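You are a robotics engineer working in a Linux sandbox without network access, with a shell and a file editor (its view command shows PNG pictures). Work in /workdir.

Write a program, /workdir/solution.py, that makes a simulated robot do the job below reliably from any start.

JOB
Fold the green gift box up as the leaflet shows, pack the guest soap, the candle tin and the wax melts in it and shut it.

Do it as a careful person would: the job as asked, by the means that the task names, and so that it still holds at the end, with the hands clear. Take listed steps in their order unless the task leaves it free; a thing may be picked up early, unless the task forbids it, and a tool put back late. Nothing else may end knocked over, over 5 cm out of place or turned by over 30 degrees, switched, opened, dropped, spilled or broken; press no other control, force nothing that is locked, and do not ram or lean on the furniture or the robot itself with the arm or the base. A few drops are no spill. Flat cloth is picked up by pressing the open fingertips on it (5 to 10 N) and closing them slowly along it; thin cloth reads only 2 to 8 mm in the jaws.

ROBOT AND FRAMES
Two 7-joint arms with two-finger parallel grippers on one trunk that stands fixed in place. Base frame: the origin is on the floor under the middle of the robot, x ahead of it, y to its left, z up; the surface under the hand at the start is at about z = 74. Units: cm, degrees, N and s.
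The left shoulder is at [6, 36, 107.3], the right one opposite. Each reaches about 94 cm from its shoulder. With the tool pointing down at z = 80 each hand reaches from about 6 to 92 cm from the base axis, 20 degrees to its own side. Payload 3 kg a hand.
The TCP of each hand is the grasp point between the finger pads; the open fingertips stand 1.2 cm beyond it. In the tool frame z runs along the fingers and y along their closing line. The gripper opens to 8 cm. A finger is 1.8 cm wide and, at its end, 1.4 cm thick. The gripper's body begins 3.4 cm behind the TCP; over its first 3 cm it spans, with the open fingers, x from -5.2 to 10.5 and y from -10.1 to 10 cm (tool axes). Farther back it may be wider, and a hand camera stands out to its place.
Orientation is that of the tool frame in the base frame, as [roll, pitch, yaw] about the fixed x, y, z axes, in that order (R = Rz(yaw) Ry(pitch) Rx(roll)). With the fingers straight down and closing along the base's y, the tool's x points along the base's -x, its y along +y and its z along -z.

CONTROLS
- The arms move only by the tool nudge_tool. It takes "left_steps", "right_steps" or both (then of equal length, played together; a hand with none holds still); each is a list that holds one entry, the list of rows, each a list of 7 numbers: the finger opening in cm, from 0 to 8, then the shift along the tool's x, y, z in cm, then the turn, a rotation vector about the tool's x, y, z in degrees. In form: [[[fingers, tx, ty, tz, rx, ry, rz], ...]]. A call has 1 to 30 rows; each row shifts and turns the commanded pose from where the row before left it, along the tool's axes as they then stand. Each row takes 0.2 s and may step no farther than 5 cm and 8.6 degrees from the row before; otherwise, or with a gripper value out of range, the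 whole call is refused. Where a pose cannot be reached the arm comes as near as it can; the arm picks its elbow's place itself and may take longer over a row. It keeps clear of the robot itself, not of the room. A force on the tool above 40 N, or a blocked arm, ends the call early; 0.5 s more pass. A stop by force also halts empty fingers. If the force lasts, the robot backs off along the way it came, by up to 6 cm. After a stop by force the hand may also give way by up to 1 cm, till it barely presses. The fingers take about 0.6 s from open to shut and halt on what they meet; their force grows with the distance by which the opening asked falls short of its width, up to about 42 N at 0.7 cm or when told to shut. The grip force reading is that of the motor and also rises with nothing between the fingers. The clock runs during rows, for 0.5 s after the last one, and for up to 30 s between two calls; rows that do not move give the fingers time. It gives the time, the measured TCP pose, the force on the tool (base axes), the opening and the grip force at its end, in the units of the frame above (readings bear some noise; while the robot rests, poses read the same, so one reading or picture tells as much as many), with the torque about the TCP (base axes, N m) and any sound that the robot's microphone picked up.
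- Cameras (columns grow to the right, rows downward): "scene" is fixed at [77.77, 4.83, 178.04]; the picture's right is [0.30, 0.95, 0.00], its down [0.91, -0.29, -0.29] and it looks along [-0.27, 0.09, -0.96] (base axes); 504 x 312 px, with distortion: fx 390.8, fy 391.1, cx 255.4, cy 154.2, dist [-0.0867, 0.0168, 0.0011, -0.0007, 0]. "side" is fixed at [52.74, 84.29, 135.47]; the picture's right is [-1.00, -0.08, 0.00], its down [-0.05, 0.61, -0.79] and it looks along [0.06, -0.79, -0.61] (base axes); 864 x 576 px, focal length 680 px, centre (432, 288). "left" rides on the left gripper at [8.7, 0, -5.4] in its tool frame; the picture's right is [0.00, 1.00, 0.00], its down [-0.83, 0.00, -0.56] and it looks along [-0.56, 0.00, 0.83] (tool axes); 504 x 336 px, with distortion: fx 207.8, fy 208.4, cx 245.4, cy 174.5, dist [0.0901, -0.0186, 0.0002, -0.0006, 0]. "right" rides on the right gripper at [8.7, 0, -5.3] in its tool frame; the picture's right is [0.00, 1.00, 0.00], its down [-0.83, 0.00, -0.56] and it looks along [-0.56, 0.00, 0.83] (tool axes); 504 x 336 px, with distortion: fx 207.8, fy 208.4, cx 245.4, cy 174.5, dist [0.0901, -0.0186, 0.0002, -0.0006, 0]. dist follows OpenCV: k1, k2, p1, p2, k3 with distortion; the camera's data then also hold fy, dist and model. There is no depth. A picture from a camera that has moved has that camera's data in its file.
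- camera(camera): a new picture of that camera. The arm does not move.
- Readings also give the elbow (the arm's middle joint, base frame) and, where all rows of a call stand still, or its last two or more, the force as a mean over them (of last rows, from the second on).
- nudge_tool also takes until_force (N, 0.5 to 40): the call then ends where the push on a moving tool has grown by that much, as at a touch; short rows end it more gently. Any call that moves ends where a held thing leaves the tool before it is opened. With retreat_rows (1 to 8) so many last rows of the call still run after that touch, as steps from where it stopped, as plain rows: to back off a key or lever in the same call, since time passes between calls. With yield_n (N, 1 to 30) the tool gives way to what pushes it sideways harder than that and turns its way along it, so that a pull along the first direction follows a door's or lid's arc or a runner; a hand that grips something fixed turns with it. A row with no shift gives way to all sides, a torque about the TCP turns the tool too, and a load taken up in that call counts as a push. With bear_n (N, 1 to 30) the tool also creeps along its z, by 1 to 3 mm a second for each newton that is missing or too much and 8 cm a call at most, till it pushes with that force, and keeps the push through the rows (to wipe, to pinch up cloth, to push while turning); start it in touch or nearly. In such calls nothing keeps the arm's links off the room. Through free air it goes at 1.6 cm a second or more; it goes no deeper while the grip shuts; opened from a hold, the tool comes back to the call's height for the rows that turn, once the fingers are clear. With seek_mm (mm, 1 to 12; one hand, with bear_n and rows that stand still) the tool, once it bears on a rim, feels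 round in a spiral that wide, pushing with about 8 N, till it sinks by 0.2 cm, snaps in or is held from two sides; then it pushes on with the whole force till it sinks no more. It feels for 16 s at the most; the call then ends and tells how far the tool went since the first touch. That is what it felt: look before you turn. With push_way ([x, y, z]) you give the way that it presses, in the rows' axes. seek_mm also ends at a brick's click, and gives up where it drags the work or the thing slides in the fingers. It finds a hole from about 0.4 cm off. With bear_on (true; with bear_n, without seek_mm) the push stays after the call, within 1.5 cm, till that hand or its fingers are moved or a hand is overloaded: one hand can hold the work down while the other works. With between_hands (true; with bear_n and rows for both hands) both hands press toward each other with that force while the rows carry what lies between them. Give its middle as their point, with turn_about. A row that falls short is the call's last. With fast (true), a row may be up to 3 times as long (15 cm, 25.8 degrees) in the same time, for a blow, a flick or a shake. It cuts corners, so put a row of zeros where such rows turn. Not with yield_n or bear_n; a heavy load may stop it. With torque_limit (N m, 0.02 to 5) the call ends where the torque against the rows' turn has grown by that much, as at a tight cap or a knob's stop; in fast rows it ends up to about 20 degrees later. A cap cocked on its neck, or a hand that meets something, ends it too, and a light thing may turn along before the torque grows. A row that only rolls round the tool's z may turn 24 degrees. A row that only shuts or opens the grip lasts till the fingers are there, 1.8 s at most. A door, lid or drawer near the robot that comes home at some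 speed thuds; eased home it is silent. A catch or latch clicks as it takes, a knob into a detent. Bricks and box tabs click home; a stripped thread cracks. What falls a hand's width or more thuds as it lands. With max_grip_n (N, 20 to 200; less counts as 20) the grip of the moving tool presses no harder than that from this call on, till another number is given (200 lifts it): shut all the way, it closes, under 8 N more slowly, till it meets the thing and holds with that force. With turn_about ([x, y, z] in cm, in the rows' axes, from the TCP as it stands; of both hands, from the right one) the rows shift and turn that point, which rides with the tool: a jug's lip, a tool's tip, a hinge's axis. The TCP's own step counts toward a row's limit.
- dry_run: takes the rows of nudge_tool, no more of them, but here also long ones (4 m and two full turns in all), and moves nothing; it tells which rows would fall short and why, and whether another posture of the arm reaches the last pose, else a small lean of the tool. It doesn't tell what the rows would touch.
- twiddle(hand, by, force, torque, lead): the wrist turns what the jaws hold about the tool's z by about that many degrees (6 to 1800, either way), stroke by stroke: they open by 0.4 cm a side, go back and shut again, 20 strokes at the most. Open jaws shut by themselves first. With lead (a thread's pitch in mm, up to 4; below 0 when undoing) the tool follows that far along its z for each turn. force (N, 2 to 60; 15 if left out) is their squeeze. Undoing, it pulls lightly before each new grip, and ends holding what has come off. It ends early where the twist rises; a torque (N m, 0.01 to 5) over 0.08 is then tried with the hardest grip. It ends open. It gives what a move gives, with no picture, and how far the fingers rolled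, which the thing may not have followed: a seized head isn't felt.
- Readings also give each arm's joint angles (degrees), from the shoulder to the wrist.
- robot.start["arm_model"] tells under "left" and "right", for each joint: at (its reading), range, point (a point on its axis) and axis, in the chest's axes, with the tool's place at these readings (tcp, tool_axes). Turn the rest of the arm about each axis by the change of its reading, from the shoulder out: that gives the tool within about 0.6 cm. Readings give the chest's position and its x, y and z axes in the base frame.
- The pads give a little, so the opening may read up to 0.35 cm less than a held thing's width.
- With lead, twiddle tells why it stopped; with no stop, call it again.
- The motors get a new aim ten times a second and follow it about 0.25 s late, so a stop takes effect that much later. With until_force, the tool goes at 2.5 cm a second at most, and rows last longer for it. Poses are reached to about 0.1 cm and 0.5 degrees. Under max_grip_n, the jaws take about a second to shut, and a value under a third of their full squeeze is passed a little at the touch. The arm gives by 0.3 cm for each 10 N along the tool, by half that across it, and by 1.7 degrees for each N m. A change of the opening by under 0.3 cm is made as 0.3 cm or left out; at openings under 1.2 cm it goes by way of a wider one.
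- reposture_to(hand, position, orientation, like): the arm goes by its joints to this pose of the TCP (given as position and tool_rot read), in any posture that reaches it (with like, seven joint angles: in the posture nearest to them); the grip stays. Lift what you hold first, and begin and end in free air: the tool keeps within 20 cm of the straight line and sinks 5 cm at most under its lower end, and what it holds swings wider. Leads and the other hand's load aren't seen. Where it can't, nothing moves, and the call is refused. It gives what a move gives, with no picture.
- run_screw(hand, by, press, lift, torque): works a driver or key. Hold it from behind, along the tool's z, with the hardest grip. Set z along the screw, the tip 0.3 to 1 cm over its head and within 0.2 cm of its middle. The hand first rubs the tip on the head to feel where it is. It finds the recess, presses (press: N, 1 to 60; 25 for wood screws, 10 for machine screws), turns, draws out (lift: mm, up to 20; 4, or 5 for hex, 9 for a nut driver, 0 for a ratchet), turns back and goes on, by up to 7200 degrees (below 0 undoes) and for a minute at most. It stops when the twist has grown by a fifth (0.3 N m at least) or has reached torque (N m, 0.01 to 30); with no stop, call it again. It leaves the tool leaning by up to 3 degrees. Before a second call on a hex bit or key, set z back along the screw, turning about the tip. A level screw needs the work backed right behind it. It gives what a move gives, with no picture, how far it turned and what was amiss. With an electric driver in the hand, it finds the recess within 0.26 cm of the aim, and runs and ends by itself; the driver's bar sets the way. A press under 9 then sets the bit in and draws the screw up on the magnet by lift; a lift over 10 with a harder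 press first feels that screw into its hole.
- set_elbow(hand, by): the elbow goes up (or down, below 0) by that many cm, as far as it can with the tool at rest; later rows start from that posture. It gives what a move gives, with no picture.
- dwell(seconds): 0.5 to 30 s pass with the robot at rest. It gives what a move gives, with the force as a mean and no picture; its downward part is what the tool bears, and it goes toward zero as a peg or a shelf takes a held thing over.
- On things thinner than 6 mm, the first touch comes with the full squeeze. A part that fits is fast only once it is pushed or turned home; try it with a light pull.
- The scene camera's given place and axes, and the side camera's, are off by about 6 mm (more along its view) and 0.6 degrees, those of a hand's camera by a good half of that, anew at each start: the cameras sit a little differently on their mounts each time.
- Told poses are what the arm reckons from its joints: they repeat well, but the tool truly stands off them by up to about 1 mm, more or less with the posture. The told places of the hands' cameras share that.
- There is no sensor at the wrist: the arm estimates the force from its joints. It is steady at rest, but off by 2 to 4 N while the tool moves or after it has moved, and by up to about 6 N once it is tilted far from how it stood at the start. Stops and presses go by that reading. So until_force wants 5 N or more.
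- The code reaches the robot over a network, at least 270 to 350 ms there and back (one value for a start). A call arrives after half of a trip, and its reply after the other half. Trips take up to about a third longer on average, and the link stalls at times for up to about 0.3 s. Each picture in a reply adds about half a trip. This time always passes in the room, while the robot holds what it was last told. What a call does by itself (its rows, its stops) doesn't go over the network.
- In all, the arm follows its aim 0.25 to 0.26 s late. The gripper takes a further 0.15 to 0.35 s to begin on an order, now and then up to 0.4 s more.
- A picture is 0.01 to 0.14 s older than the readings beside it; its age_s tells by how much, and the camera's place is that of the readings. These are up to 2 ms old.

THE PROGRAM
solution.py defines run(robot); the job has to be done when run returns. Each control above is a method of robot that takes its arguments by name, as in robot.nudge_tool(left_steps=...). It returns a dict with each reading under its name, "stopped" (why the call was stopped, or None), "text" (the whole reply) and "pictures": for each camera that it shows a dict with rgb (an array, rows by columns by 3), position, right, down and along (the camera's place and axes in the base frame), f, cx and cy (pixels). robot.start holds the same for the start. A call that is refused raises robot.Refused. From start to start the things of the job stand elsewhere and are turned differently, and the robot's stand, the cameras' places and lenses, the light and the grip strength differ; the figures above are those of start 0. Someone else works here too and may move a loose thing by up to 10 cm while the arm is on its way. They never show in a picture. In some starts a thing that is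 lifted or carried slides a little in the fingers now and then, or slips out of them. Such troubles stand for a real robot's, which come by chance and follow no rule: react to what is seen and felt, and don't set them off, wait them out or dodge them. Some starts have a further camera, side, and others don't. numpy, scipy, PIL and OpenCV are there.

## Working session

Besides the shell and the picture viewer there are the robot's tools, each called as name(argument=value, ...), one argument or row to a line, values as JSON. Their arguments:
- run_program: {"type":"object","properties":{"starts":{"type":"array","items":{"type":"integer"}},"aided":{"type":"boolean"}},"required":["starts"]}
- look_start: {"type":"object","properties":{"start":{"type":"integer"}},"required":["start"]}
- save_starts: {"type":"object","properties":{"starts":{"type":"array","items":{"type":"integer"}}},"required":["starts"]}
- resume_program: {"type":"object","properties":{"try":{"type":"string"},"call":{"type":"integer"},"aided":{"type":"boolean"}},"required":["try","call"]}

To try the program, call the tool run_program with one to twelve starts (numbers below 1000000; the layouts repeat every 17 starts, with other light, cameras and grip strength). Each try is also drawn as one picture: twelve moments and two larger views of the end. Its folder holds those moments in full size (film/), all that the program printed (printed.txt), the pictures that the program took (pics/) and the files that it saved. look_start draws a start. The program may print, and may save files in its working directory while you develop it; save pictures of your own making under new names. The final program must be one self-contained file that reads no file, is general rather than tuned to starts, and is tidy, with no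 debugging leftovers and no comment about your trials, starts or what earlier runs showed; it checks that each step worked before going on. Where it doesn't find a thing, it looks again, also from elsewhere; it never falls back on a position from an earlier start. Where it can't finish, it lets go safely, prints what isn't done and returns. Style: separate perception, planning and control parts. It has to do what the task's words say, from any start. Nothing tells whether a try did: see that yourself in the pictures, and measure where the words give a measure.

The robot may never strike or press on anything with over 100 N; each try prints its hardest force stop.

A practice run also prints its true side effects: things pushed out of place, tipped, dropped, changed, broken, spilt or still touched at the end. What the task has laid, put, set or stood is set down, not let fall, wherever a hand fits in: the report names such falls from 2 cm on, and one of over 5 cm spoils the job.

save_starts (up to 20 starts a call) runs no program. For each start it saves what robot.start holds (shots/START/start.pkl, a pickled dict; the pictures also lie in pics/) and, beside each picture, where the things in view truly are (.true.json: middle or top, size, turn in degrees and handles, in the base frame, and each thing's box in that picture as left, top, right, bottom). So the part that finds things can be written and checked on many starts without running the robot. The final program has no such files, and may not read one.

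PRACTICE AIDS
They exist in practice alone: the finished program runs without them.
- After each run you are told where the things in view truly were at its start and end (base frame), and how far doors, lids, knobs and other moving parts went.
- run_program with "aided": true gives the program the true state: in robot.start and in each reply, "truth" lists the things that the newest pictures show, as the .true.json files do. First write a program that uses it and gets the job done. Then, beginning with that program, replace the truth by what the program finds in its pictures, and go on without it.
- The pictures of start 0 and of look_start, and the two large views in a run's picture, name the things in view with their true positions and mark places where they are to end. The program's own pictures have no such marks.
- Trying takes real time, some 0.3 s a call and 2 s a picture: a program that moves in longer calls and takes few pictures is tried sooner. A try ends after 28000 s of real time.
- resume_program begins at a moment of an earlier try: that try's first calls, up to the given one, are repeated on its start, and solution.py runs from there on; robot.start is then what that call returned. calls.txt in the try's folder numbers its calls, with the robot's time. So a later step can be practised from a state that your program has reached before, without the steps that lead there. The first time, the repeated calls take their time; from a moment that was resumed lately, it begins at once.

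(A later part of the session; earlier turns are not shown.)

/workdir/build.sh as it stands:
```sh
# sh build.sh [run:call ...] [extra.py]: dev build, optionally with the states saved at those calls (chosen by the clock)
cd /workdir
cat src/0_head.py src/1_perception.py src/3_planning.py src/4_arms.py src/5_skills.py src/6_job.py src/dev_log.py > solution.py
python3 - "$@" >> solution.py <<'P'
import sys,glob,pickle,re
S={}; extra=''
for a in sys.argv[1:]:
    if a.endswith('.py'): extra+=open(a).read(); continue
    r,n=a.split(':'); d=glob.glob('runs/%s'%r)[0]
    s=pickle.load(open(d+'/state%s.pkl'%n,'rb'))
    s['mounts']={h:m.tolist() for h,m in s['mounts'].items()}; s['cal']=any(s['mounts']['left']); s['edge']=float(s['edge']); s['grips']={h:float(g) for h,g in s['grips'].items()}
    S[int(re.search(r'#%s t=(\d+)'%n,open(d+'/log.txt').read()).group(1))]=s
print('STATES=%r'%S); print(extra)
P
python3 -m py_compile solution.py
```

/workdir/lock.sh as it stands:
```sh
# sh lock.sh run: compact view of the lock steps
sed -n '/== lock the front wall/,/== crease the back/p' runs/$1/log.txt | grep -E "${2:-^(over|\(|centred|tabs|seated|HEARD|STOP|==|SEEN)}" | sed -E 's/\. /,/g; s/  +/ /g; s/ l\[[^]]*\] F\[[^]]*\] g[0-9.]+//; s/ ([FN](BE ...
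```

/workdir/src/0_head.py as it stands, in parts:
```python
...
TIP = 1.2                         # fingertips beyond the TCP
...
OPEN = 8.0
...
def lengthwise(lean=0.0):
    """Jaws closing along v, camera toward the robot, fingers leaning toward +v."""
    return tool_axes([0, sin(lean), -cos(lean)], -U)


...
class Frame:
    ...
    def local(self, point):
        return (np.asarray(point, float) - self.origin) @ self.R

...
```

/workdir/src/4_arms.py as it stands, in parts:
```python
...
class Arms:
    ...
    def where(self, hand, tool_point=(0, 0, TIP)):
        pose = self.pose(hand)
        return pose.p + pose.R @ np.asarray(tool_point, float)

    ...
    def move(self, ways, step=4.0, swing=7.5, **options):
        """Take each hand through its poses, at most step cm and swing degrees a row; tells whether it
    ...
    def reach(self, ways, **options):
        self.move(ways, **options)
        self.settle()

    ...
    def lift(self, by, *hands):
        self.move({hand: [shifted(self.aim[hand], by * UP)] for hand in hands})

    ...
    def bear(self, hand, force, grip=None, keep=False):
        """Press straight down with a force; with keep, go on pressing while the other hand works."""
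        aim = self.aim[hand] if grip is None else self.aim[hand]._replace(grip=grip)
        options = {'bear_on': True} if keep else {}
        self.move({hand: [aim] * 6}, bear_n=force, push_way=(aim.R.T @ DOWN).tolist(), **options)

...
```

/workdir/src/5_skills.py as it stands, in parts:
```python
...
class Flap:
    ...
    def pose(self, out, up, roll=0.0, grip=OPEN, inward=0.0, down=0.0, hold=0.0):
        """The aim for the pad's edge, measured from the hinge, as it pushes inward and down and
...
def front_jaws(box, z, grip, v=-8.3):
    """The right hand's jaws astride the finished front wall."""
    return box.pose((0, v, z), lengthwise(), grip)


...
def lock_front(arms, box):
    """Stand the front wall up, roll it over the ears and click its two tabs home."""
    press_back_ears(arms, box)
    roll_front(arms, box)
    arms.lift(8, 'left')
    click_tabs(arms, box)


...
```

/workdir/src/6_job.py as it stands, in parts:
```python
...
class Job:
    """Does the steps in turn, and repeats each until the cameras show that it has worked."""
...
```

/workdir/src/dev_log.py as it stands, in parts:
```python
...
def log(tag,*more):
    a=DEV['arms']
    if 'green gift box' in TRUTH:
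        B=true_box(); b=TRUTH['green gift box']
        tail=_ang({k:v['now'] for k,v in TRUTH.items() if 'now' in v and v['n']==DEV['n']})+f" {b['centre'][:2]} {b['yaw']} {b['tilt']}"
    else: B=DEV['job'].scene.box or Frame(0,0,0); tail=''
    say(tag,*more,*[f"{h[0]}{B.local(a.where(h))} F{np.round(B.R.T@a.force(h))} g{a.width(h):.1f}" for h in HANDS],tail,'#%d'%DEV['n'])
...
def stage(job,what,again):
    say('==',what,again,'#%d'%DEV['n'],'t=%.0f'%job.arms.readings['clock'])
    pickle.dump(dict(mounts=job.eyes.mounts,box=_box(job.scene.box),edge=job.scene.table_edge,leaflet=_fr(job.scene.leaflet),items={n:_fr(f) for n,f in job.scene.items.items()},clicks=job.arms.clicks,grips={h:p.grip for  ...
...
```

resume_program(
  try="097_start15",
  call=258,
  aided=true,
)

```text
start 15: the program ran to its end; ended at 576 s after 22 calls; force stops 1, the hardest at 48 N; side effects: none; picture: runs/099_start15/film.png
truly, at the start (base frame, cm): green gift box middle [72.4, 14.4, 74.1], turned -7.0 degrees; guest soap middle [53.7, -16.2, 75.1], turned -103.0 degrees; green gift box inside top [72.4, 14.6, 74.3], turned -7.0 degrees; candle tin middle [54.6, -32.6, 75.1], turned 14.0 degrees; wax melts middle [79.8, -17.2, 75.0], turned -90.0 degrees; green gift box left back ear middle [63.1, 26.7, 74.1], turned to 0.0 degrees (shut 90.0, open 0.0); green gift box left side middle [61.8, 15.7, 74.1], turned to -0.0 degrees (shut 90.0, open 0.0); green gift box left lid wing middle [65.4, 37.6, 74.1], turned to 0.0 degrees (shut 90.0, open 0.0); green gift box back wall middle [73.7, 25.5, 74.1], turned to -0.0 degrees (shut 90.0, open 0.0); green gift box left front ear middle [60.5, 4.5, 74.1], turned to -0.0 degrees (shut 90.0, open 0.0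); green gift box lid middle [75.0, 36.1, 74.1], turned to 0.0 degrees (shut 90.0, open 0.0); green gift box inner wall middle [70.4, -2.3, 74.1], turned to 0.0 degrees (shut 90.0, open 0.0); green gift box front wall middle [71.0, 3.3, 74.1], turned to -0.0 degrees (shut 90.0, open 0.0); green gift box wall top middle [70.7, 0.5, 74.1], turned to -0.0 degrees (shut 90.0, open 0.0); green gift box right back ear middle [84.3, 24.2, 74.1], turned to 0.0 degrees (shut 90.0, open 0.0); green gift box lid flap middle [76.2, 46.2, 74.1], turned to 0.0 degrees (shut 90.0, open 0.0)
truly, at the end (base frame, cm): green gift box middle [62.8, 8.8, 74.2], turned 1.0 degrees; guest soap middle [63.0, -24.9, 75.1], turned -98.0 degrees; green gift box inside top [62.8, 9.0, 74.3], turned 1.0 degrees; candle tin middle [54.6, -32.6, 75.1], turned 14.0 degrees; wax melts middle [73.0, -25.2, 75.0], turned -90.0 degrees; green gift box inner wall middle [63.0, -2.0, 81.0], turned to 23.5 degrees (shut 90.0, open 0.0); green gift box wall top middle [63.0, -3.0, 78.4], turned to 37.4 degrees (shut 90.0, open 0.0); green gift box left back ear middle [56.8, 16.9, 77.2], turned to 92.6 degrees (shut 90.0, open 0.0); green gift box front wall middle [63.0, -1.4, 76.1], turned to 51.8 degrees (shut 90.0, open 0.0); green gift box right back ear middle [68.6, 17.3, 77.1], turned to 88.5 degrees (shut 90.0, open 0.0); green gift box right front ear middle [68.7, 0.5, 77.1], turned to 89.7 degrees (shut 90.0, open 0.0); green gift box left front ear middle [57.1, 0.3, 77.2], turned to 87.9 degrees (shut 90.0, open 0.0); green gift box back wall middle [62.7, 20.0, 74.1], turned to -0.0 degrees (shut 90.0, open 0.0); green gift box left side middle [54.2, 8.7, 76.6], turned to 77.6 degrees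 (shut 90.0, open 0.0); green gift box right side middle [71.5, 8.9, 76.6], turned to 79.5 degrees (shut 90.0, open 0.0); green gift box lid middle [62.6, 30.6, 74.1], turned to 0.0 degrees (shut 90.0, open 0.0)
truly, parts that move: green gift box left back ear turns from 90 (shut) to 0 (open) degrees: 0 at the start, -10.3 to 171.7 on the way, 92.6 at the end; green gift box left side turns from 90 (shut) to 0 (open) degrees: -0 at the start, -0 to 141.8 on the way, 77.6 at the end; green gift box left lid wing turns from 90 (shut) to 0 (open) degrees: 0 at the start, 0 to 166.6 on the way, 90.6 at the end; green gift box back wall turns from 90 (shut) to 0 (open) degrees: -0 at the start, -0.1 to 0.4 on the way, -0 at the end; green gift box left front ear turns from 90 (shut) to 0 (open) degrees: -0 at the start, -10.1 to 167.1 on the way, 87.9 at the end; green gift box lid turns from 90 (shut) to 0 (open) degrees: 0 at the start, 0 to 0 on the way, 0 at the end; green gift box inner wall turns from 90 (shut) to 0 (open) degrees: 0 at the start, 0 to 45.9 on the way, 23.5 at the end; green gift box front wall turns from 90 (shut) to 0 (open) degrees: -0 at the start, -0.1 to 90.9 on the way, 51.8 at the end
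Stopped: stopped in row 3 (right hand): the force on the tool passed its limit at 48 N (the readings are from after the stop); the commanded pose is now the measured one. Not done: fold the box, pack the guest soap, pack the candle tin, pack the wax melts, shut the box.
```

```bash
cd /workdir && sh lock.sh 099_start15 | head -70; ls runs/099_start15 runs/099_start15/film
```

```text
== lock the front wall 0 #0 t=532
(start r[0.17 -13.48 5.36] F[-1,-6, 1] g5.3 FW=77 IW=28 WT=4 y6.3 #8
(-10, 6.2, 20, 5.3) r[0.18 -12.41 5.44] F[0,-5, 2] g5.3 FW=87 IW=28 WT=4 y6.3 #9
(-9.3, 6.2, 20, 5.3) r[0.15 -11.83 5.35] F[0,-7, 1] g5.2 FW=90 IW=29 WT=6 y6.3 #10
(-8.6, 6.2, 20, 5.3) r[0.18 -11.47 5.32] F[-2,-10, -0] g5.2 FW=91 IW=37 WT=12 y6.4 #11
(-7.9, 6.15, 20, 5.3) r[0.02 -11.58 5.25] F[-2,-9, 2] g5.2 FW=91 IW=36 WT=10 y7.4 #12
(-7.5, 5.8, 20, 5.3) r[0.05 -11.37 5.08] F[-2,-10, 5] g5.2 FW=91 IW=42 WT=14 y7.5 #13
(-7.3, 5.3, 20, 5.3) r[0.06 -11.17 4.87] F[-5,-10, 10] g5.2 FW=91 IW=45 WT=22 y7.5 #14
(-7.0, 4.8, 20, 5.3) r[0.33 -10.94 4.73] F[-4,-13, 17] g5.2 FW=91 IW=32 WT=39 y7.5 #15
(-6.8, 4.4, 20, 5.3) r[0.38 -10.74 4.52] F[-4,-14, 19] g5.2 FW=91 IW=25 WT=62 y7.5 #16
(-6.6, 4.1, 10, 3.4) r[0.4 -9.92 5.15] F[-5,-17, 24] g3.2 FW=90 IW=24 WT=67 y7.6 #17
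(-6.2, 3.9, 0, 2.8) r[0.42 -9.57 5.5] F[-5,-14, 29] g2.5 FW=90 IW=26 WT=69 y8.1 #18
STOP stopped in row 3 (right hand): the force on the tool passed its limit at 48 N (the readings are from after the stop
STOPPED stopped in row 3 (right hand): the force on the tool passed its limit at 48 N (the readings are from after the s
runs/099_start15:
calls.txt
film
film.png
log.txt
pics
printed.txt
q.txt
solution.py
state0.pkl

runs/099_start15/film:
00_0s.png
01_25s.png
02_54s.png
03_81s.png
04_109s.png
05_138s.png
06_182s.png
07_227s.png
08_286s.png
09_355s.png
10_465s.png
11_576s.png
```

```bash
cd /workdir && sh lock.sh 097_start14 | grep -v "tabs 5" | head -64; echo; sh lock.sh 098_start14
```

```text
== lock the front wall 0 #225 t=470
over r[0.13 -9.63 5.72] F[-3,-1, 3] g5.3 FW=90 IW=56 WT=12 y4.4 #234
(pressed r[0.12 -9.28 3.71] F[-2, 3, 5] g5.3 FW=81 IW=110 WT=16 y4.4 #235
(-6.6, 4.1, 10, 3.4) r[0.12 -7.85 3.91] F[-1, 1, 3] g3.4 FW=82 IW=115 WT=13 y4.1 #236
(-6.2, 3.9, 0, 2.8) r[0.07 -7.31 3.83] F[-0,-2, 2] g2.9 FW=90 IW=120 WT=12 y4.1 #237
(-5.4, 3, 0, 3.5) r[0.18 -6.96 3.23] F[0,-6, 6] g3.6 FW=90 IW=119 WT=12 y4.1 #238
(-5.6, 1.8, 0, 3.3) r[0.17 -7.04 2,] F[2,-4, 4] g3.4 FW=90 IW=129 WT=12 y4.1 #239
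(-6.4, 1.4, 0, 2.4) r[0.1 -7.47 1.67] F[1,-3, 6] g2.6 FW=90 IW=138 WT=14 y4.3 #240
(-7.2, 1.4, 0, 1.6) r[0.1 -7.82 1.63] F[2,-1, 6] g1.9 FW=91 IW=133 WT=28 y4.3 #241
centred r[0.1 -8.38 1.48] F[1,1,1] g0.9 FW=91 IW=124 WT=55 y4.9 #243
tabs 18 0.0 r[0.16 -8.36 1.31] F[-4,-5,17] g0.9 FW=90 IW=120 WT=59 y4.9 #246
tabs 18 1.2 r[0.2 -8.04 1.07] F[-3,-3,17] g1.5 FW=90 IW=117 WT=55 y4.6 #247
STOP stopped in row 6 (right hand): the held thing left the tool; the commanded pose is now the measured one #248
tabs 24 0.0 r[0.18 -8.37 1.03] F[-5,-7,24] g0.9 FW=90 IW=120 WT=60 y4.9 #251
tabs 24 1.2 r[0.19 -8.25 0.93] F[-5,-5,24] g1.2 FW=90 IW=108 WT=69 y4.9 #252
tabs 30 0.0 r[0.13 -8.32 1,] F[-9,-7,29] g0.9 FW=90 IW=116 WT=64 y4.9 #255
tabs 30 1.2 r[0.16 -8.2 0.94] F[-7,-7,31] g1.2 FW=91 IW=108 WT=69 y4.9 #256
tabs 30 0.0 r[0.13 -8.27 0.98] F[-9,-7,30] g0.9 FW=90 IW=113 WT=67 y4.9 #259
tabs 30 1.2 r[0.18 -8.22 0.95] F[-9,-5,30] g1.3 FW=91 IW=107 WT=69 y5.0 #260
SEEN 0.92 [51.37 5.08] 2.6 FW=48 IW=51 err [0.07 0.08] 0.6 FW=-5 IW=-22 WT=15 #266
== lock the front wall 1 #266 t=558
(pressed r[0.13 -8.48 4.4] F[-1, 5, 1] g3.0 FW=75 IW=83 WT=41 y5.6 #275
(-6.6, 4.1, 10, 3.4) r[0.14 -8.68 4.51] F[-5, 5,11] g3.5 FW=76 IW=87 WT=37 y5.6 #276
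(-6.2, 3.9, 0, 2.8) r[0.18 -8.06 4.24] F[-1, 1, 6] g2.9 FW=82 IW=98 WT=35 y5.5 #277
(-5.4, 3, 0, 3.5) r[0.15 -7.68 3.1] F[0,1,1] g3.5 FW=85 IW=98 WT=43 y5.5 #278
(-5.6, 1.8, 0, 3.3) r[0.11 -7.75 1.91] F[-0, 2, 2] g3.2 FW=88 IW=107 WT=46 y5.5 #279
(-6.4, 1.4, 0, 2.4) r[0.13 -8.08 1.51] F[0,2,2] g2.4 FW=89 IW=114 WT=50 y5.5 #280
(-7.2, 1.4, 0, 1.6) r[0.12 -8.35 1.46] F[-1, 3,-0] g1.6 FW=90 IW=123 WT=52 y5.4 #281
centred r[0.16 -8.38 1.59] F[-0, 1, 1] g0.9 FW=90 IW=121 WT=58 y5.3 #283
tabs 18 0.0 r[0.21 -8.29 1.3] F[-5,-3,18] g0.9 FW=90 IW=120 WT=60 y5.2 #286
tabs 18 1.2 r[0.13 -8.11 1.02] F[-3,-3,19] g1.5 FW=90 IW=114 WT=59 y5.1 #287
STOP stopped in row 6 (right hand): the held thing left the tool; the commanded pose is now the measured one #288
tabs 24 0.0 r[0.17 -8.28 1.03] F[-6,-4,27] g0.9 FW=90 IW=119 WT=61 y5.3 #291
tabs 24 1.2 r[0.19 -8.2 0.93] F[-7,-4,25] g1.2 FW=90 IW=108 WT=69 y5.3 #292
tabs 30 0.0 r[0.16 -8.35 0.96] F[-8,-6,30] g0.9 FW=90 IW=113 WT=67 y5.4 #295
tabs 30 1.2 r[0.19 -8.26 0.94] F[-9,-3,32] g1.2 FW=90 IW=109 WT=69 y5.4 #296
tabs 30 0.0 r[0.19 -8.29 0.95] F[-8,-5,30] g0.9 FW=90 IW=112 WT=68 y5.3 #299
tabs 30 1.2 r[0.21 -8.28 0.93] F[-8,-2,29] g1.2 FW=90 IW=108 WT=69 y5.4 #300
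SEEN 0.93 [51.72 5.38] 2.5 FW=48 IW=52 err [0.12 0.08] 0.5 FW=-5 IW=-21 WT=15 #307
== lock the front wall 2 #307 t=646
(pressed r[0.18 -8.72 4.46] F[0,6,4] g3.0 FW=75 IW=82 WT=42 y6.4 #315
(-6.6, 4.1, 10, 3.4) r[0.18 -8.95 4.59] F[-3, 5,14] g3.5 FW=76 IW=86 WT=38 y6.4 #316
(-6.2, 3.9, 0, 2.8) r[0.26 -8.3 4.67] F[-1,-2,14] g2.8 FW=79 IW=93 WT=34 y6.3 #317
(-5.4, 3, 0, 3.5) r[0.15 -8.02 3.12] F[1,0,3] g3.5 FW=86 IW=102 WT=44 y6.3 #318
(-5.6, 1.8, 0, 3.3) r[0.15 -8.11 1.91] F[0,1,2] g3.2 FW=88 IW=110 WT=48 y6.3 #319
(-6.4, 1.4, 0, 2.4) r[0.16 -8.46 1.52] F[0,2,2] g2.4 FW=90 IW=119 WT=52 y6.3 #320
(-7.2, 1.4, 0, 1.6) r[0.26 -8.62 1.45] F[0, 7,-1] g1.7 FW=91 IW=123 WT=55 y6.3 #321
centred r[0.2 -8.37 1.54] F[-1, 1,-1] g0.9 FW=90 IW=121 WT=58 y5.8 #323
tabs 18 0.0 r[0.23 -8.29 1.03] F[-4,-2,18] g0.9 FW=90 IW=120 WT=60 y5.8 #326
tabs 18 1.2 r[0.27 -8.13 0.95] F[-6, 0,19] g1.4 FW=91 IW=106 WT=69 y5.8 #327
tabs 24 0.0 r[0.07 -8.36 0.96] F[-7,-4,25] g0.9 FW=90 IW=109 WT=71 y5.9 #330
HEARD click, click #331
tabs 24 1.2 r[0.12 -8.19 0.81] F[-7,-1,24] g1.2 FW=90 IW=98 WT=82 y5.9 #331
seated r[0.13 -8.18 0.81] F[-6,-1,22] g1.6 FW=90 IW=98 WT=82 y5.9 #332
SEEN 0.92 [51.73 5.91] 2.9 LOCKED err [0.13 0.01] -0.1 IW=-9 WT=9 #338
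== crease the back wall 0 #338 t=714

== lock the front wall 0 #0 t=472
(start r[0.22 -13.51 5.44] F[-0,-0, 7] g5.3 FW=75 IW=33 WT=6 y4.4 #8
(-10, 6.2, 20, 5.3) r[0.22 -12.45 5.54] F[-0, 1, 6] g5.3 FW=84 IW=33 WT=6 y4.4 #9
(-9.3, 6.2, 20, 5.3) r[0.21 -11.76 5.47] F[1,1,5] g5.3 FW=90 IW=33 WT=6 y4.4 #10
(-8.6, 6.2, 20, 5.3) r[0.2 -11.34 5.32] F[-0,-4, 2] g5.2 FW=91 IW=39 WT=12 y4.4 #11
(-7.9, 6.15, 20, 5.3) r[0.2 -10.71 5.31] F[-0,-5, 3] g5.2 FW=91 IW=45 WT=17 y4.5 #12
(-7.5, 5.8, 20, 5.3) r[0.19 -10.38 5.18] F[-2,-8, 7] g5.2 FW=91 IW=45 WT=24 y4.5 #13
(-7.3, 5.3, 20, 5.3) r[0.25 -10.01 4.89] F[-2,-5,11] g5.3 FW=91 IW=40 WT=47 y4.5 #14
(-7.0, 4.8, 20, 5.3) r[0.29 -9.58 4.49] F[-1,-2,14] g5.3 FW=91 IW=39 WT=63 y4.5 #15
(-6.8, 4.4, 20, 5.3) r[0.3 -9.37 4.37] F[-1,-4,18] g5.3 FW=91 IW=38 WT=65 y4.5 #16
(-6.6, 4.1, 10, 3.4) r[0.35 -8.25 4.82] F[-1,-3,19] g3.4 FW=91 IW=40 WT=67 y4.5 #17
(-6.2, 3.9, 0, 2.8) r[0.36 -7.47 4.88] F[1,-1,19] g2.7 FW=91 IW=44 WT=67 y4.5 #18
(-5.4, 3, 0, 3.5) r[0.16 -7.05 3.18] F[-0, 1, 4] g3.5 FW=90 IW=50 WT=81 y4.5 #19
(-5.4, 1.1, 0, 3.5) r[0.09 -7.14 1.15] F[-2, 3, 3] g3.5 FW=90 IW=53 WT=97 y4.5 #20
(-6.4, 1.3, 0, 2.4) r[0.16 -7.54 1.31] F[0,3,1] g2.5 FW=89 IW=62 WT=97 y4.5 #21
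(-7.2, 1.6, 0, 1.6) r[0.13 -7.79 1.69] F[0,5,1] g2.0 FW=89 IW=79 WT=85 y4.5 #22
centred r[0.19 -8.24 1.79] F[1,0,0] g1.0 FW=90 IW=109 WT=69 y4.7 #24
tabs 5 1.2 r[0.14 -8.27 1.08] F[0,0,1] g1.2 FW=90 IW=103 WT=76 y4.8 #25
tabs 5 0.0 r[0.14 -8.31 1.08] F[-5,-1,14] g0.9 FW=90 IW=104 WT=77 y4.8 #26
tabs 18 0.0 r[0.17 -8.31 1.08] F[-5,-3,18] g0.9 FW=90 IW=103 WT=77 y4.8 #27
HEARD click, click #28
tabs 18 1.2 r[0.19 -8.21 0.78] F[-3,-2,19] g1.3 FW=90 IW=94 WT=86 y4.8 #28
seated r[0.2 -8.15 0.74] F[-9,-4,29] g1.6 FW=91 IW=90 WT=89 y4.8 #29
(free r[0.19 -8.19 7.6] F[0,1,0] g8.0 FW=89 IW=90 WT=90 y4.8 #31
```

```bash
cd /workdir && for r in 095_start0 095_start2 095_start4 095_start5 095_start8 097_start10 097_start11 097_start12 097_start16; do echo "# $r"; sh lock.sh $r '^(over|\(pressed|\(-5.4|\(-6.4|centred|HEARD|seated|==.*lock)' | sed -E 's/ F\[[^]]*\]//; s/ y[0-9.]+//'; done
```

```text
# 095_start0
== lock the front wall 0 #254 t=541
over r[0.11 -9.81 5.8] g5.2 FW=91 IW=49 WT=15 #263
(pressed r[0.09 -9.27 3.84] g5.4 FW=90 IW=51 WT=71 #264
(-5.4, 3, 0, 3.5) r[0.08 -7.04 3.14] g3.5 FW=90 IW=46 WT=84 #267
(-6.4, 1.4, 0, 2.4) r[0.21 -7.59 1.72] g2.4 FW=90 IW=61 WT=96 #271
centred r[0.17 -8.36 1.73] g0.9 FW=90 IW=107 WT=73 #274
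HEARD click, click #276
seated r[0.07 -8.26 0.68] g1.6 FW=90 IW=90 WT=89 #279
# 095_start2
== lock the front wall 0 #295 t=622
over r[0.07 -9.59 5.69] g5.2 FW=91 IW=37 WT=29 #304
(pressed r[0.06 -9.19 3.79] g5.3 FW=91 IW=36 WT=82 #305
(-5.4, 3, 0, 3.5) r[0.17 -7, 3.17] g3.5 FW=90 IW=33 WT=95 #308
(-6.4, 1.4, 0, 2.4) r[0.25 -7.5 1.71] g2.5 FW=90 IW=58 WT=98 #311
centred r[0.25 -7.85 1.72] g1.7 FW=90 IW=88 WT=78 #314
HEARD click, click #318
seated r[0.21 -8.18 0.66] g1.6 FW=90 IW=90 WT=89 #319
# 095_start4
== lock the front wall 0 #290 t=586
over r[-0.06 -9.78 5.8] g5.2 FW=91 IW=43 WT=22 #299
(pressed r[-0.04 -9.29 3.83] g5.3 FW=90 IW=40 WT=79 #300
(-5.4, 3, 0, 3.5) r[-0.07 -6.95 3.06] g3.5 FW=90 IW=39 WT=90 #303
(-6.4, 1.4, 0, 2.4) r[0, -7.55 1.71] g2.4 FW=90 IW=60 WT=97 #305
centred r[0, -8.26 1.72] g0.9 FW=90 IW=107 WT=74 #308
HEARD click, click #312
seated r[-0.03 -8.11 0.64] g1.6 FW=90 IW=90 WT=89 #313
# 095_start5
== lock the front wall 0 #265 t=570
over r[0.25 -9.88 5.7] g5.2 FW=90 IW=46 WT=19 #273
(pressed r[0.26 -9.26 3.96] g5.3 FW=90 IW=50 WT=68 #274
(-5.4, 3, 0, 3.5) r[0.02 -7.13 3.08] g3.5 FW=90 IW=43 WT=88 #277
(-6.4, 1.4, 0, 2.4) r[0.09 -7.61 1.57] g2.4 FW=90 IW=60 WT=98 #279
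centred r[-0.02 -8.34 1.61] g0.9 FW=90 IW=107 WT=73 #282
HEARD click, click #286
seated r[-0.03 -8.16 0.67] g1.7 FW=90 IW=90 WT=89 #287
# 095_start8
== lock the front wall 0 #256 t=541
over r[-0.01 -9.79 5.74] g5.2 FW=91 IW=38 WT=27 #265
(pressed r[0.03 -9.26 4.19] g5.3 FW=91 IW=40 WT=68 #266
(-5.4, 3, 0, 3.5) r[-0.07 -7.04 3.27] g3.6 FW=91 IW=54 WT=74 #269
(-6.4, 1.4, 0, 2.4) r[0.05 -7.74 1.74] g2.3 FW=90 IW=84 WT=75 #273
centred r[0.15 -8.42 1.6] g0.9 FW=90 IW=107 WT=73 #277
HEARD click, click #285
seated r[0.25 -8.24 0.65] g1.6 FW=90 IW=91 WT=88 #286
# 097_start10
== lock the front wall 0 #245 t=528
over r[-0.04 -9.9 5.75] g5.2 FW=91 IW=36 WT=26 #254
(pressed r[-0.01 -9.32 4.04] g5.3 FW=91 IW=34 WT=75 #255
(-5.4, 3, 0, 3.5) r[-0.11 -7.03 3.17] g3.5 FW=90 IW=37 WT=90 #258
(-6.4, 1.4, 0, 2.4) r[-0.06 -7.57 1.71] g2.3 FW=90 IW=60 WT=97 #260
centred r[-0.08 -8.33 1.75] g0.9 FW=90 IW=107 WT=73 #263
HEARD click, click #265
seated r[-0.02 -8.22 0.59] g1.6 FW=90 IW=90 WT=89 #268
# 097_start11
== lock the front wall 0 #212 t=438
over r[0.16 -9.57 5.78] g5.2 FW=91 IW=48 WT=17 #221
(pressed r[0.15 -9.1 3.8] g5.4 FW=90 IW=49 WT=71 #222
(-5.4, 3, 0, 3.5) r[0.12 -6.93 3.26] g3.6 FW=91 IW=44 WT=84 #225
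(-6.4, 1.4, 0, 2.4) r[0.22 -7.53 1.7] g2.5 FW=90 IW=63 WT=93 #227
centred r[0.22 -8.3 1.62] g0.9 FW=90 IW=107 WT=73 #230
HEARD click, click #234
seated r[0.23 -8.19 0.7] g1.6 FW=90 IW=90 WT=89 #235
# 097_start12
== lock the front wall 0 #276 t=574
over r[0.22 -9.65 5.62] g5.2 FW=91 IW=54 WT=14 #285
(pressed r[0.26 -9.18 3.8] g5.3 FW=90 IW=57 WT=66 #286
(-5.4, 3, 0, 3.5) r[0.26 -7.05 3.17] g3.5 FW=90 IW=53 WT=78 #289
(-6.4, 1.4, 0, 2.4) r[0.31 -7.6 1.62] g2.4 FW=90 IW=61 WT=96 #291
centred r[0.26 -8.36 1.63] g0.9 FW=90 IW=107 WT=73 #294
HEARD click, click #298
seated r[0.25 -8.16 0.71] g1.6 FW=90 IW=90 WT=89 #299
# 097_start16
== lock the front wall 0 #235 t=504
over r[0.1 -10.06 5.73] g5.2 FW=91 IW=46 WT=16 #244
(pressed r[0.12 -9.37 3.89] g5.3 FW=90 IW=44 WT=78 #245
(-5.4, 3, 0, 3.5) r[0.02 -6.99 3.19] g3.5 FW=90 IW=42 WT=88 #248
(-6.4, 1.4, 0, 2.4) r[0.14 -7.63 1.78] g2.4 FW=90 IW=61 WT=97 #250
centred r[0.12 -7.91 1.8] g1.7 FW=90 IW=88 WT=78 #253
HEARD click, click #257
seated r[0.14 -8.11 0.71] g1.6 FW=90 IW=90 WT=89 #258
```

```bash
cd /workdir && cat > dev/x_roll.py <<'E'
def roll_front(arms, box):
    def pad(side, v, z, lean, grip):
        return box.pose((0, v, z), lengthwise(lean), grip, (0, side * grip / 2, TIP))
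    inner, outer = partial(pad, 1), partial(pad, -1)
    arms.reach({'right': [inner(-17, 12, 20, 5.3), inner(-17.5, 6.8, 20, 5.3)]})
    arms.move({'right': [inner(-9.5, 6.8, 20, 5.3), inner(-7.2, 6.6, 20, 5.3)]}, step=0.6)
    log('over')
    arms.move({'right': [inner(-6.9, z, 20, 5.3) for z in (5.3, 4.4, 4.4)]}, step=0.25)
    log('(pressed')
    for place in ((-6.6, 4.1, 10, 3.4), (-6.2, 3.9, 0, 2.8), (-5.4, 3, 0, 3.5), (-5.4, 1.1, 0, 3.5), (-6.4, 1.3, 0, 2.4), (-7.2, 1.6, 0, 1.6)):
        arms.move({'right': [inner(*place)] * 2}, step=0.4)
        log(str(place))
def click_tabs(arms, box):
    level = box.local(arms.where('right'))[1]
    arms.move({'right': [front_jaws(box, 1.6, 1.6, level)] + [front_jaws(box, 1.8, 0.0, level)] * 4}, step=0.4)
    log('centred')
    for force in (18, 24, 30, 30):
        for push, grip in ((5, 1.25), (5, 0.0), (force, 0.0), (force, 1.25), (force, 0.0), (force, 1.25)):
            if arms.clicks < 2:
                arms.bear('right', push, grip)
                log('tabs %d %.1f' % (push, grip))
    arms.bear('right', 28, 1.6)
    log('seated')
    arms.grip('right', OPEN); arms.lift(8,'right'); log('(free')
def _do(s):
    stage(s,'lock the front wall',0); lock_front(s.arms,s.scene.box)
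Job.do=_do
E
sh build.sh 097_start14:225 097_start15:258 dev/x_roll.py
```

```text
(no output)
```

resume_program(
  try="097_start15",
  call=258,
  aided=true,
)

```text
start 15: the program ran to its end; ended at 587 s after 24 calls; force stops 0; side effects: none; picture: runs/100_start15/film.png
truly, at the start (base frame, cm): green gift box middle [72.4, 14.4, 74.1], turned -7.0 degrees; guest soap middle [53.7, -16.2, 75.1], turned -103.0 degrees; green gift box inside top [72.4, 14.6, 74.3], turned -7.0 degrees; candle tin middle [54.6, -32.6, 75.1], turned 14.0 degrees; wax melts middle [79.8, -17.2, 75.0], turned -90.0 degrees; green gift box left back ear middle [63.1, 26.7, 74.1], turned to 0.0 degrees (shut 90.0, open 0.0); green gift box left side middle [61.8, 15.7, 74.1], turned to -0.0 degrees (shut 90.0, open 0.0); green gift box left lid wing middle [65.4, 37.6, 74.1], turned to 0.0 degrees (shut 90.0, open 0.0); green gift box back wall middle [73.7, 25.5, 74.1], turned to -0.0 degrees (shut 90.0, open 0.0); green gift box left front ear middle [60.5, 4.5, 74.1], turned to -0.0 degrees (shut 90.0, open 0.0); green gift box lid middle [75.0, 36.1, 74.1], turned to 0.0 degrees (shut 90.0, open 0.0); green gift box inner wall middle [70.4, -2.3, 74.1], turned to 0.0 degrees (shut 90.0, open 0.0); green gift box front wall middle [71.0, 3.3, 74.1], turned to -0.0 degrees (shut 90.0, open 0.0); green gift box wall top middle [70.7, 0.5, 74.1], turned to -0.0 degrees (shut 90.0, open 0.0); green gift box right back ear middle [84.3, 24.2, 74.1], turned to 0.0 degrees (shut 90.0, open 0.0); green gift box lid flap middle [76.2, 46.2, 74.1], turned to 0.0 degrees (shut 90.0, open 0.0)
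truly, at the end (base frame, cm): green gift box middle [62.8, 6.8, 74.2], turned 1.0 degrees; guest soap middle [63.0, -24.9, 75.1], turned -98.0 degrees; green gift box inside top [62.8, 6.9, 74.3], turned 1.0 degrees; candle tin middle [54.6, -32.6, 75.1], turned 14.0 degrees; wax melts middle [73.0, -25.2, 75.0], turned -90.0 degrees; green gift box wall top middle [63.0, -1.6, 79.2], turned to 89.6 degrees (shut 90.0, open 0.0); green gift box inner wall middle [63.0, -1.2, 76.7], turned to 89.6 degrees (shut 90.0, open 0.0); green gift box front wall middle [63.0, -1.9, 76.7], turned to 89.4 degrees (shut 90.0, open 0.0); green gift box right front ear middle [68.2, -1.5, 76.7], turned to 89.6 degrees (shut 90.0, open 0.0); green gift box left front ear middle [57.7, -1.7, 76.7], turned to 89.6 degrees (shut 90.0, open 0.0); green gift box left back ear middle [57.3, 14.9, 76.7], turned to 92.1 degrees (shut 90.0, open 0.0); green gift box right back ear middle [68.1, 15.3, 76.7], turned to 87.6 degrees (shut 90.0, open 0.0); green gift box right side middle [71.0, 6.9, 76.7], turned to 89.2 degrees (shut 90.0, open 0.0); green gift box back wall middle [62.6, 17.9, 74.1], turned to -0.0 degrees (shut 90.0, open 0.0); green gift box left side middle [54.7, 6.6, 76.7], turned to 89.2 degrees (shut 90.0, open 0.0); green gift box lid middle [62.4, 28.6, 74.1], turned to 0.0 degrees (shut 90.0, open 0.0)
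truly, parts that move: green gift box left back ear turns from 90 (shut) to 0 (open) degrees: 0 at the start, 0 to 93.4 on the way, 92.1 at the end; green gift box left side turns from 90 (shut) to 0 (open) degrees: -0 at the start, -0 to 90.7 on the way, 89.2 at the end; green gift box left lid wing turns from 90 (shut) to 0 (open) degrees: 0 at the start, 0 to 90.6 on the way, 90.6 at the end; green gift box back wall turns from 90 (shut) to 0 (open) degrees: -0 at the start, -0.1 to 2.5 on the way, -0 at the end; green gift box left front ear turns from 90 (shut) to 0 (open) degrees: -0 at the start, -0 to 91.7 on the way, 89.6 at the end; green gift box lid turns from 90 (shut) to 0 (open) degrees: 0 at the start, 0 to 0.1 on the way, 0 at the end; green gift box inner wall turns from 90 (shut) to 0 (open) degrees: 0 at the start, 0 to 106.4 on the way, 89.6 at the end; green gift box front wall turns from 90 (shut) to 0 (open) degrees: -0 at the start, -0 to 90.6 on the way, 89.4 at the end
The box is folded, packed and shut.
```

resume_program(
  try="097_start14",
  call=225,
  aided=true,
)

```text
start 14: the program ran to its end; ended at 523 s after 23 calls; force stops 0; side effects: none; picture: runs/101_start14/film.png
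truly, at the start (base frame, cm): green gift box middle [57.9, -1.8, 74.1], turned 8.0 degrees; guest soap middle [73.3, -24.1, 75.1], turned -170.0 degrees; green gift box inside top [57.9, -1.6, 74.3], turned 8.0 degrees; candle tin middle [46.3, -23.3, 75.1], turned -152.0 degrees; wax melts middle [58.0, -31.9, 75.0], turned 76.0 degrees; green gift box left back ear middle [45.9, 7.8, 74.1], turned to 0.0 degrees (shut 90.0, open 0.0); green gift box left side middle [47.4, -3.2, 74.1], turned to -0.0 degrees (shut 90.0, open 0.0); green gift box back wall middle [56.4, 9.3, 74.1], turned to -0.0 degrees (shut 90.0, open 0.0); green gift box left lid wing middle [45.4, 18.9, 74.1], turned to 0.0 degrees (shut 90.0, open 0.0); green gift box left front ear middle [48.9, -14.4, 74.1], turned to -0.0 degrees (shut 90.0, open 0.0); green gift box lid middle [55.0, 19.8, 74.1], turned to 0.0 degrees (shut 90.0, open 0.0); green gift box inner wall middle [60.2, -18.4, 74.1], turned to 0.0 degrees (shut 90.0, open 0.0); green gift box wall top middle [59.8, -15.7, 74.1], turned to -0.0 degrees (shut 90.0, open 0.0); green gift box right back ear middle [67.0, 10.7, 74.1], turned to 0.0 degrees (shut 90.0, open 0.0); green gift box front wall middle [59.4, -12.9, 74.1], turned to -0.0 degrees (shut 90.0, open 0.0); green gift box right side middle [68.5, -0.3, 74.1], turned to -0.0 degrees (shut 90.0, open 0.0)
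truly, at the end (base frame, cm): green gift box middle [51.2, 5.1, 74.2], turned 3.0 degrees; guest soap middle [73.3, -24.1, 75.1], turned -170.0 degrees; green gift box inside top [51.2, 5.3, 74.3], turned 3.0 degrees; candle tin middle [42.5, -27.2, 75.1], turned -152.0 degrees; wax melts middle [58.0, -31.9, 75.0], turned 76.0 degrees; green gift box wall top middle [51.6, -3.2, 79.2], turned to 89.7 degrees (shut 90.0, open 0.0); green gift box inner wall middle [51.6, -2.8, 76.7], turned to 89.5 degrees (shut 90.0, open 0.0); green gift box front wall middle [51.6, -3.5, 76.7], turned to 89.4 degrees (shut 90.0, open 0.0); green gift box right front ear middle [56.8, -2.9, 76.7], turned to 89.6 degrees (shut 90.0, open 0.0); green gift box left front ear middle [46.3, -3.5, 76.7], turned to 89.6 degrees (shut 90.0, open 0.0); green gift box right back ear middle [56.1, 13.8, 76.7], turned to 88.0 degrees (shut 90.0, open 0.0); green gift box left back ear middle [45.4, 13.3, 76.7], turned to 87.6 degrees (shut 90.0, open 0.0); green gift box right side middle [59.4, 5.5, 76.7], turned to 89.2 degrees (shut 90.0, open 0.0); green gift box left side middle [43.0, 4.7, 76.7], turned to 89.2 degrees (shut 90.0, open 0.0); green gift box back wall middle [50.6, 16.3, 74.2], turned to -0.0 degrees (shut 90.0, open 0.0); green gift box lid middle [50.1, 26.9, 74.1], turned to 0.0 degrees (shut 90.0, open 0.0)
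truly, parts that move: green gift box left back ear turns from 90 (shut) to 0 (open) degrees: 0 at the start, 0 to 90 on the way, 87.6 at the end; green gift box left side turns from 90 (shut) to 0 (open) degrees: -0 at the start, -0 to 89.9 on the way, 89.2 at the end; green gift box back wall turns from 90 (shut) to 0 (open) degrees: -0 at the start, -0 to 1.4 on the way, -0 at the end; green gift box left lid wing turns from 90 (shut) to 0 (open) degrees: 0 at the start, 0 to 90.4 on the way, 90.4 at the end; green gift box left front ear turns from 90 (shut) to 0 (open) degrees: -0 at the start, -0 to 92.2 on the way, 89.6 at the end; green gift box lid turns from 90 (shut) to 0 (open) degrees: 0 at the start, 0 to 0.1 on the way, 0 at the end; green gift box inner wall turns from 90 (shut) to 0 (open) degrees: 0 at the start, 0 to 109 on the way, 89.5 at the end; green gift box wall top turns from 90 (shut) to 0 (open) degrees: -0 at the start, -0 to 96.1 on the way, 89.7 at the end
The box is folded, packed and shut.
```

```bash
cd /workdir && sh lock.sh 100_start15; sh lock.sh 101_start14
```

```text
== lock the front wall 0 #0 t=532
over r[0.08 -9.83 5.61] F[-1,-7, 1] g5.2 FW=91 IW=47 WT=18 y6.3 #8
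(pressed r[0.11 -9.25 3.76] F[-3,-2, 5] g5.3 FW=90 IW=44 WT=79 y6.3 #9
(-6.6, 4.1, 10, 3.4) r[0.1 -8.12 3.91] F[-3,-3, 3] g3.4 FW=86 IW=39 WT=87 y6.3 #10
(-6.2, 3.9, 0, 2.8) r[0.08 -7.55 3.89] F[-2,-2, 2] g2.9 FW=88 IW=41 WT=87 y6.3 #11
(-5.4, 3, 0, 3.5) r[0.06 -7.14 2.98] F[-4,-0, 2] g3.6 FW=90 IW=40 WT=92 y6.3 #12
(-5.4, 1.1, 0, 3.5) r[0.03 -7.09 1.06] F[-3, 1, 1] g3.6 FW=90 IW=49 WT=97 y6.3 #13
(-6.4, 1.3, 0, 2.4) r[0.01 -7.58 1.19] F[-2, 0,-0] g2.5 FW=89 IW=62 WT=97 y6.3 #14
(-7.2, 1.6, 0, 1.6) r[0.07 -7.71 1.58] F[-2, 2,-1] g2.1 FW=89 IW=77 WT=87 y6.2 #15
centred r[0.05 -7.86 1.74] F[-2,-1,-0] g1.9 FW=89 IW=87 WT=80 y6.2 #17
tabs 5 1.2 r[0.03 -7.96 1.05] F[-2,-1, 4] g1.8 FW=89 IW=91 WT=77 y6.3 #18
tabs 5 0.0 r[0.05 -8.36 1.01] F[-3,-1, 5] g0.9 FW=90 IW=106 WT=74 y6.7 #19
tabs 18 0.0 r[0.07 -8.41 0.99] F[-6,-2,16] g0.9 FW=90 IW=105 WT=75 y6.8 #20
HEARD click, click #21
tabs 18 1.2 r[0.06 -8.17 0.73] F[-7,-3,18] g1.3 FW=90 IW=93 WT=86 y6.7 #21
seated r[0.08 -8.16 0.7] F[-11, -3, 27] g1.6 FW=90 IW=90 WT=89 y6.7 #22
(free r[0.05 -8.42 7.37] F[-2,-2,-1] g8.0 FW=89 IW=90 WT=90 y6.8 #24
== lock the front wall 0 #0 t=472
over r[0.17 -9.64 5.61] F[-1,-2, 2] g5.2 FW=91 IW=50 WT=18 y4.4 #9
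(pressed r[0.19 -9.03 3.59] F[-1, 3, 5] g5.3 FW=84 IW=49 WT=75 y4.4 #10
(-6.6, 4.1, 10, 3.4) r[0.18 -8, 3.89] F[-1, 1, 4] g3.4 FW=84 IW=53 WT=75 y4.4 #11
(-6.2, 3.9, 0, 2.8) r[0.14 -7.45 3.76] F[0,0,0] g2.8 FW=90 IW=54 WT=79 y4.4 #12
(-5.4, 3, 0, 3.5) r[0.16 -7.04 3.06] F[1,-3, 5] g3.5 FW=90 IW=48 WT=83 y4.4 #13
(-5.4, 1.1, 0, 3.5) r[0.09 -7.06 1.11] F[1,-2, 3] g3.6 FW=90 IW=52 WT=95 y4.4 #14
(-6.4, 1.3, 0, 2.4) r[0.08 -7.48 1.16] F[-1,-2, 0] g2.6 FW=90 IW=62 WT=96 y4.4 #15
(-7.2, 1.6, 0, 1.6) r[0.15 -7.69 1.53] F[1,4,1] g2.1 FW=89 IW=78 WT=86 y4.4 #16
centred r[-0, -8.25 1.65] F[0,2,0] g1.0 FW=90 IW=109 WT=70 y5.0 #18
tabs 5 1.2 r[-0, -8.32 0.85] F[-1, 0, 4] g1.2 FW=90 IW=100 WT=80 y5.1 #19
HEARD click, click #20
tabs 5 0.0 r[0.08 -8.35 0.84] F[-1,-0, 5] g0.9 FW=90 IW=99 WT=81 y5.1 #20
seated r[0.08 -8.15 0.72] F[-9,-2,28] g1.6 FW=90 IW=90 WT=89 y5.1 #21
(free r[0.04 -8.37 7.44] F[1, 1,-0] g8.0 FW=89 IW=90 WT=90 y5.1 #23
```

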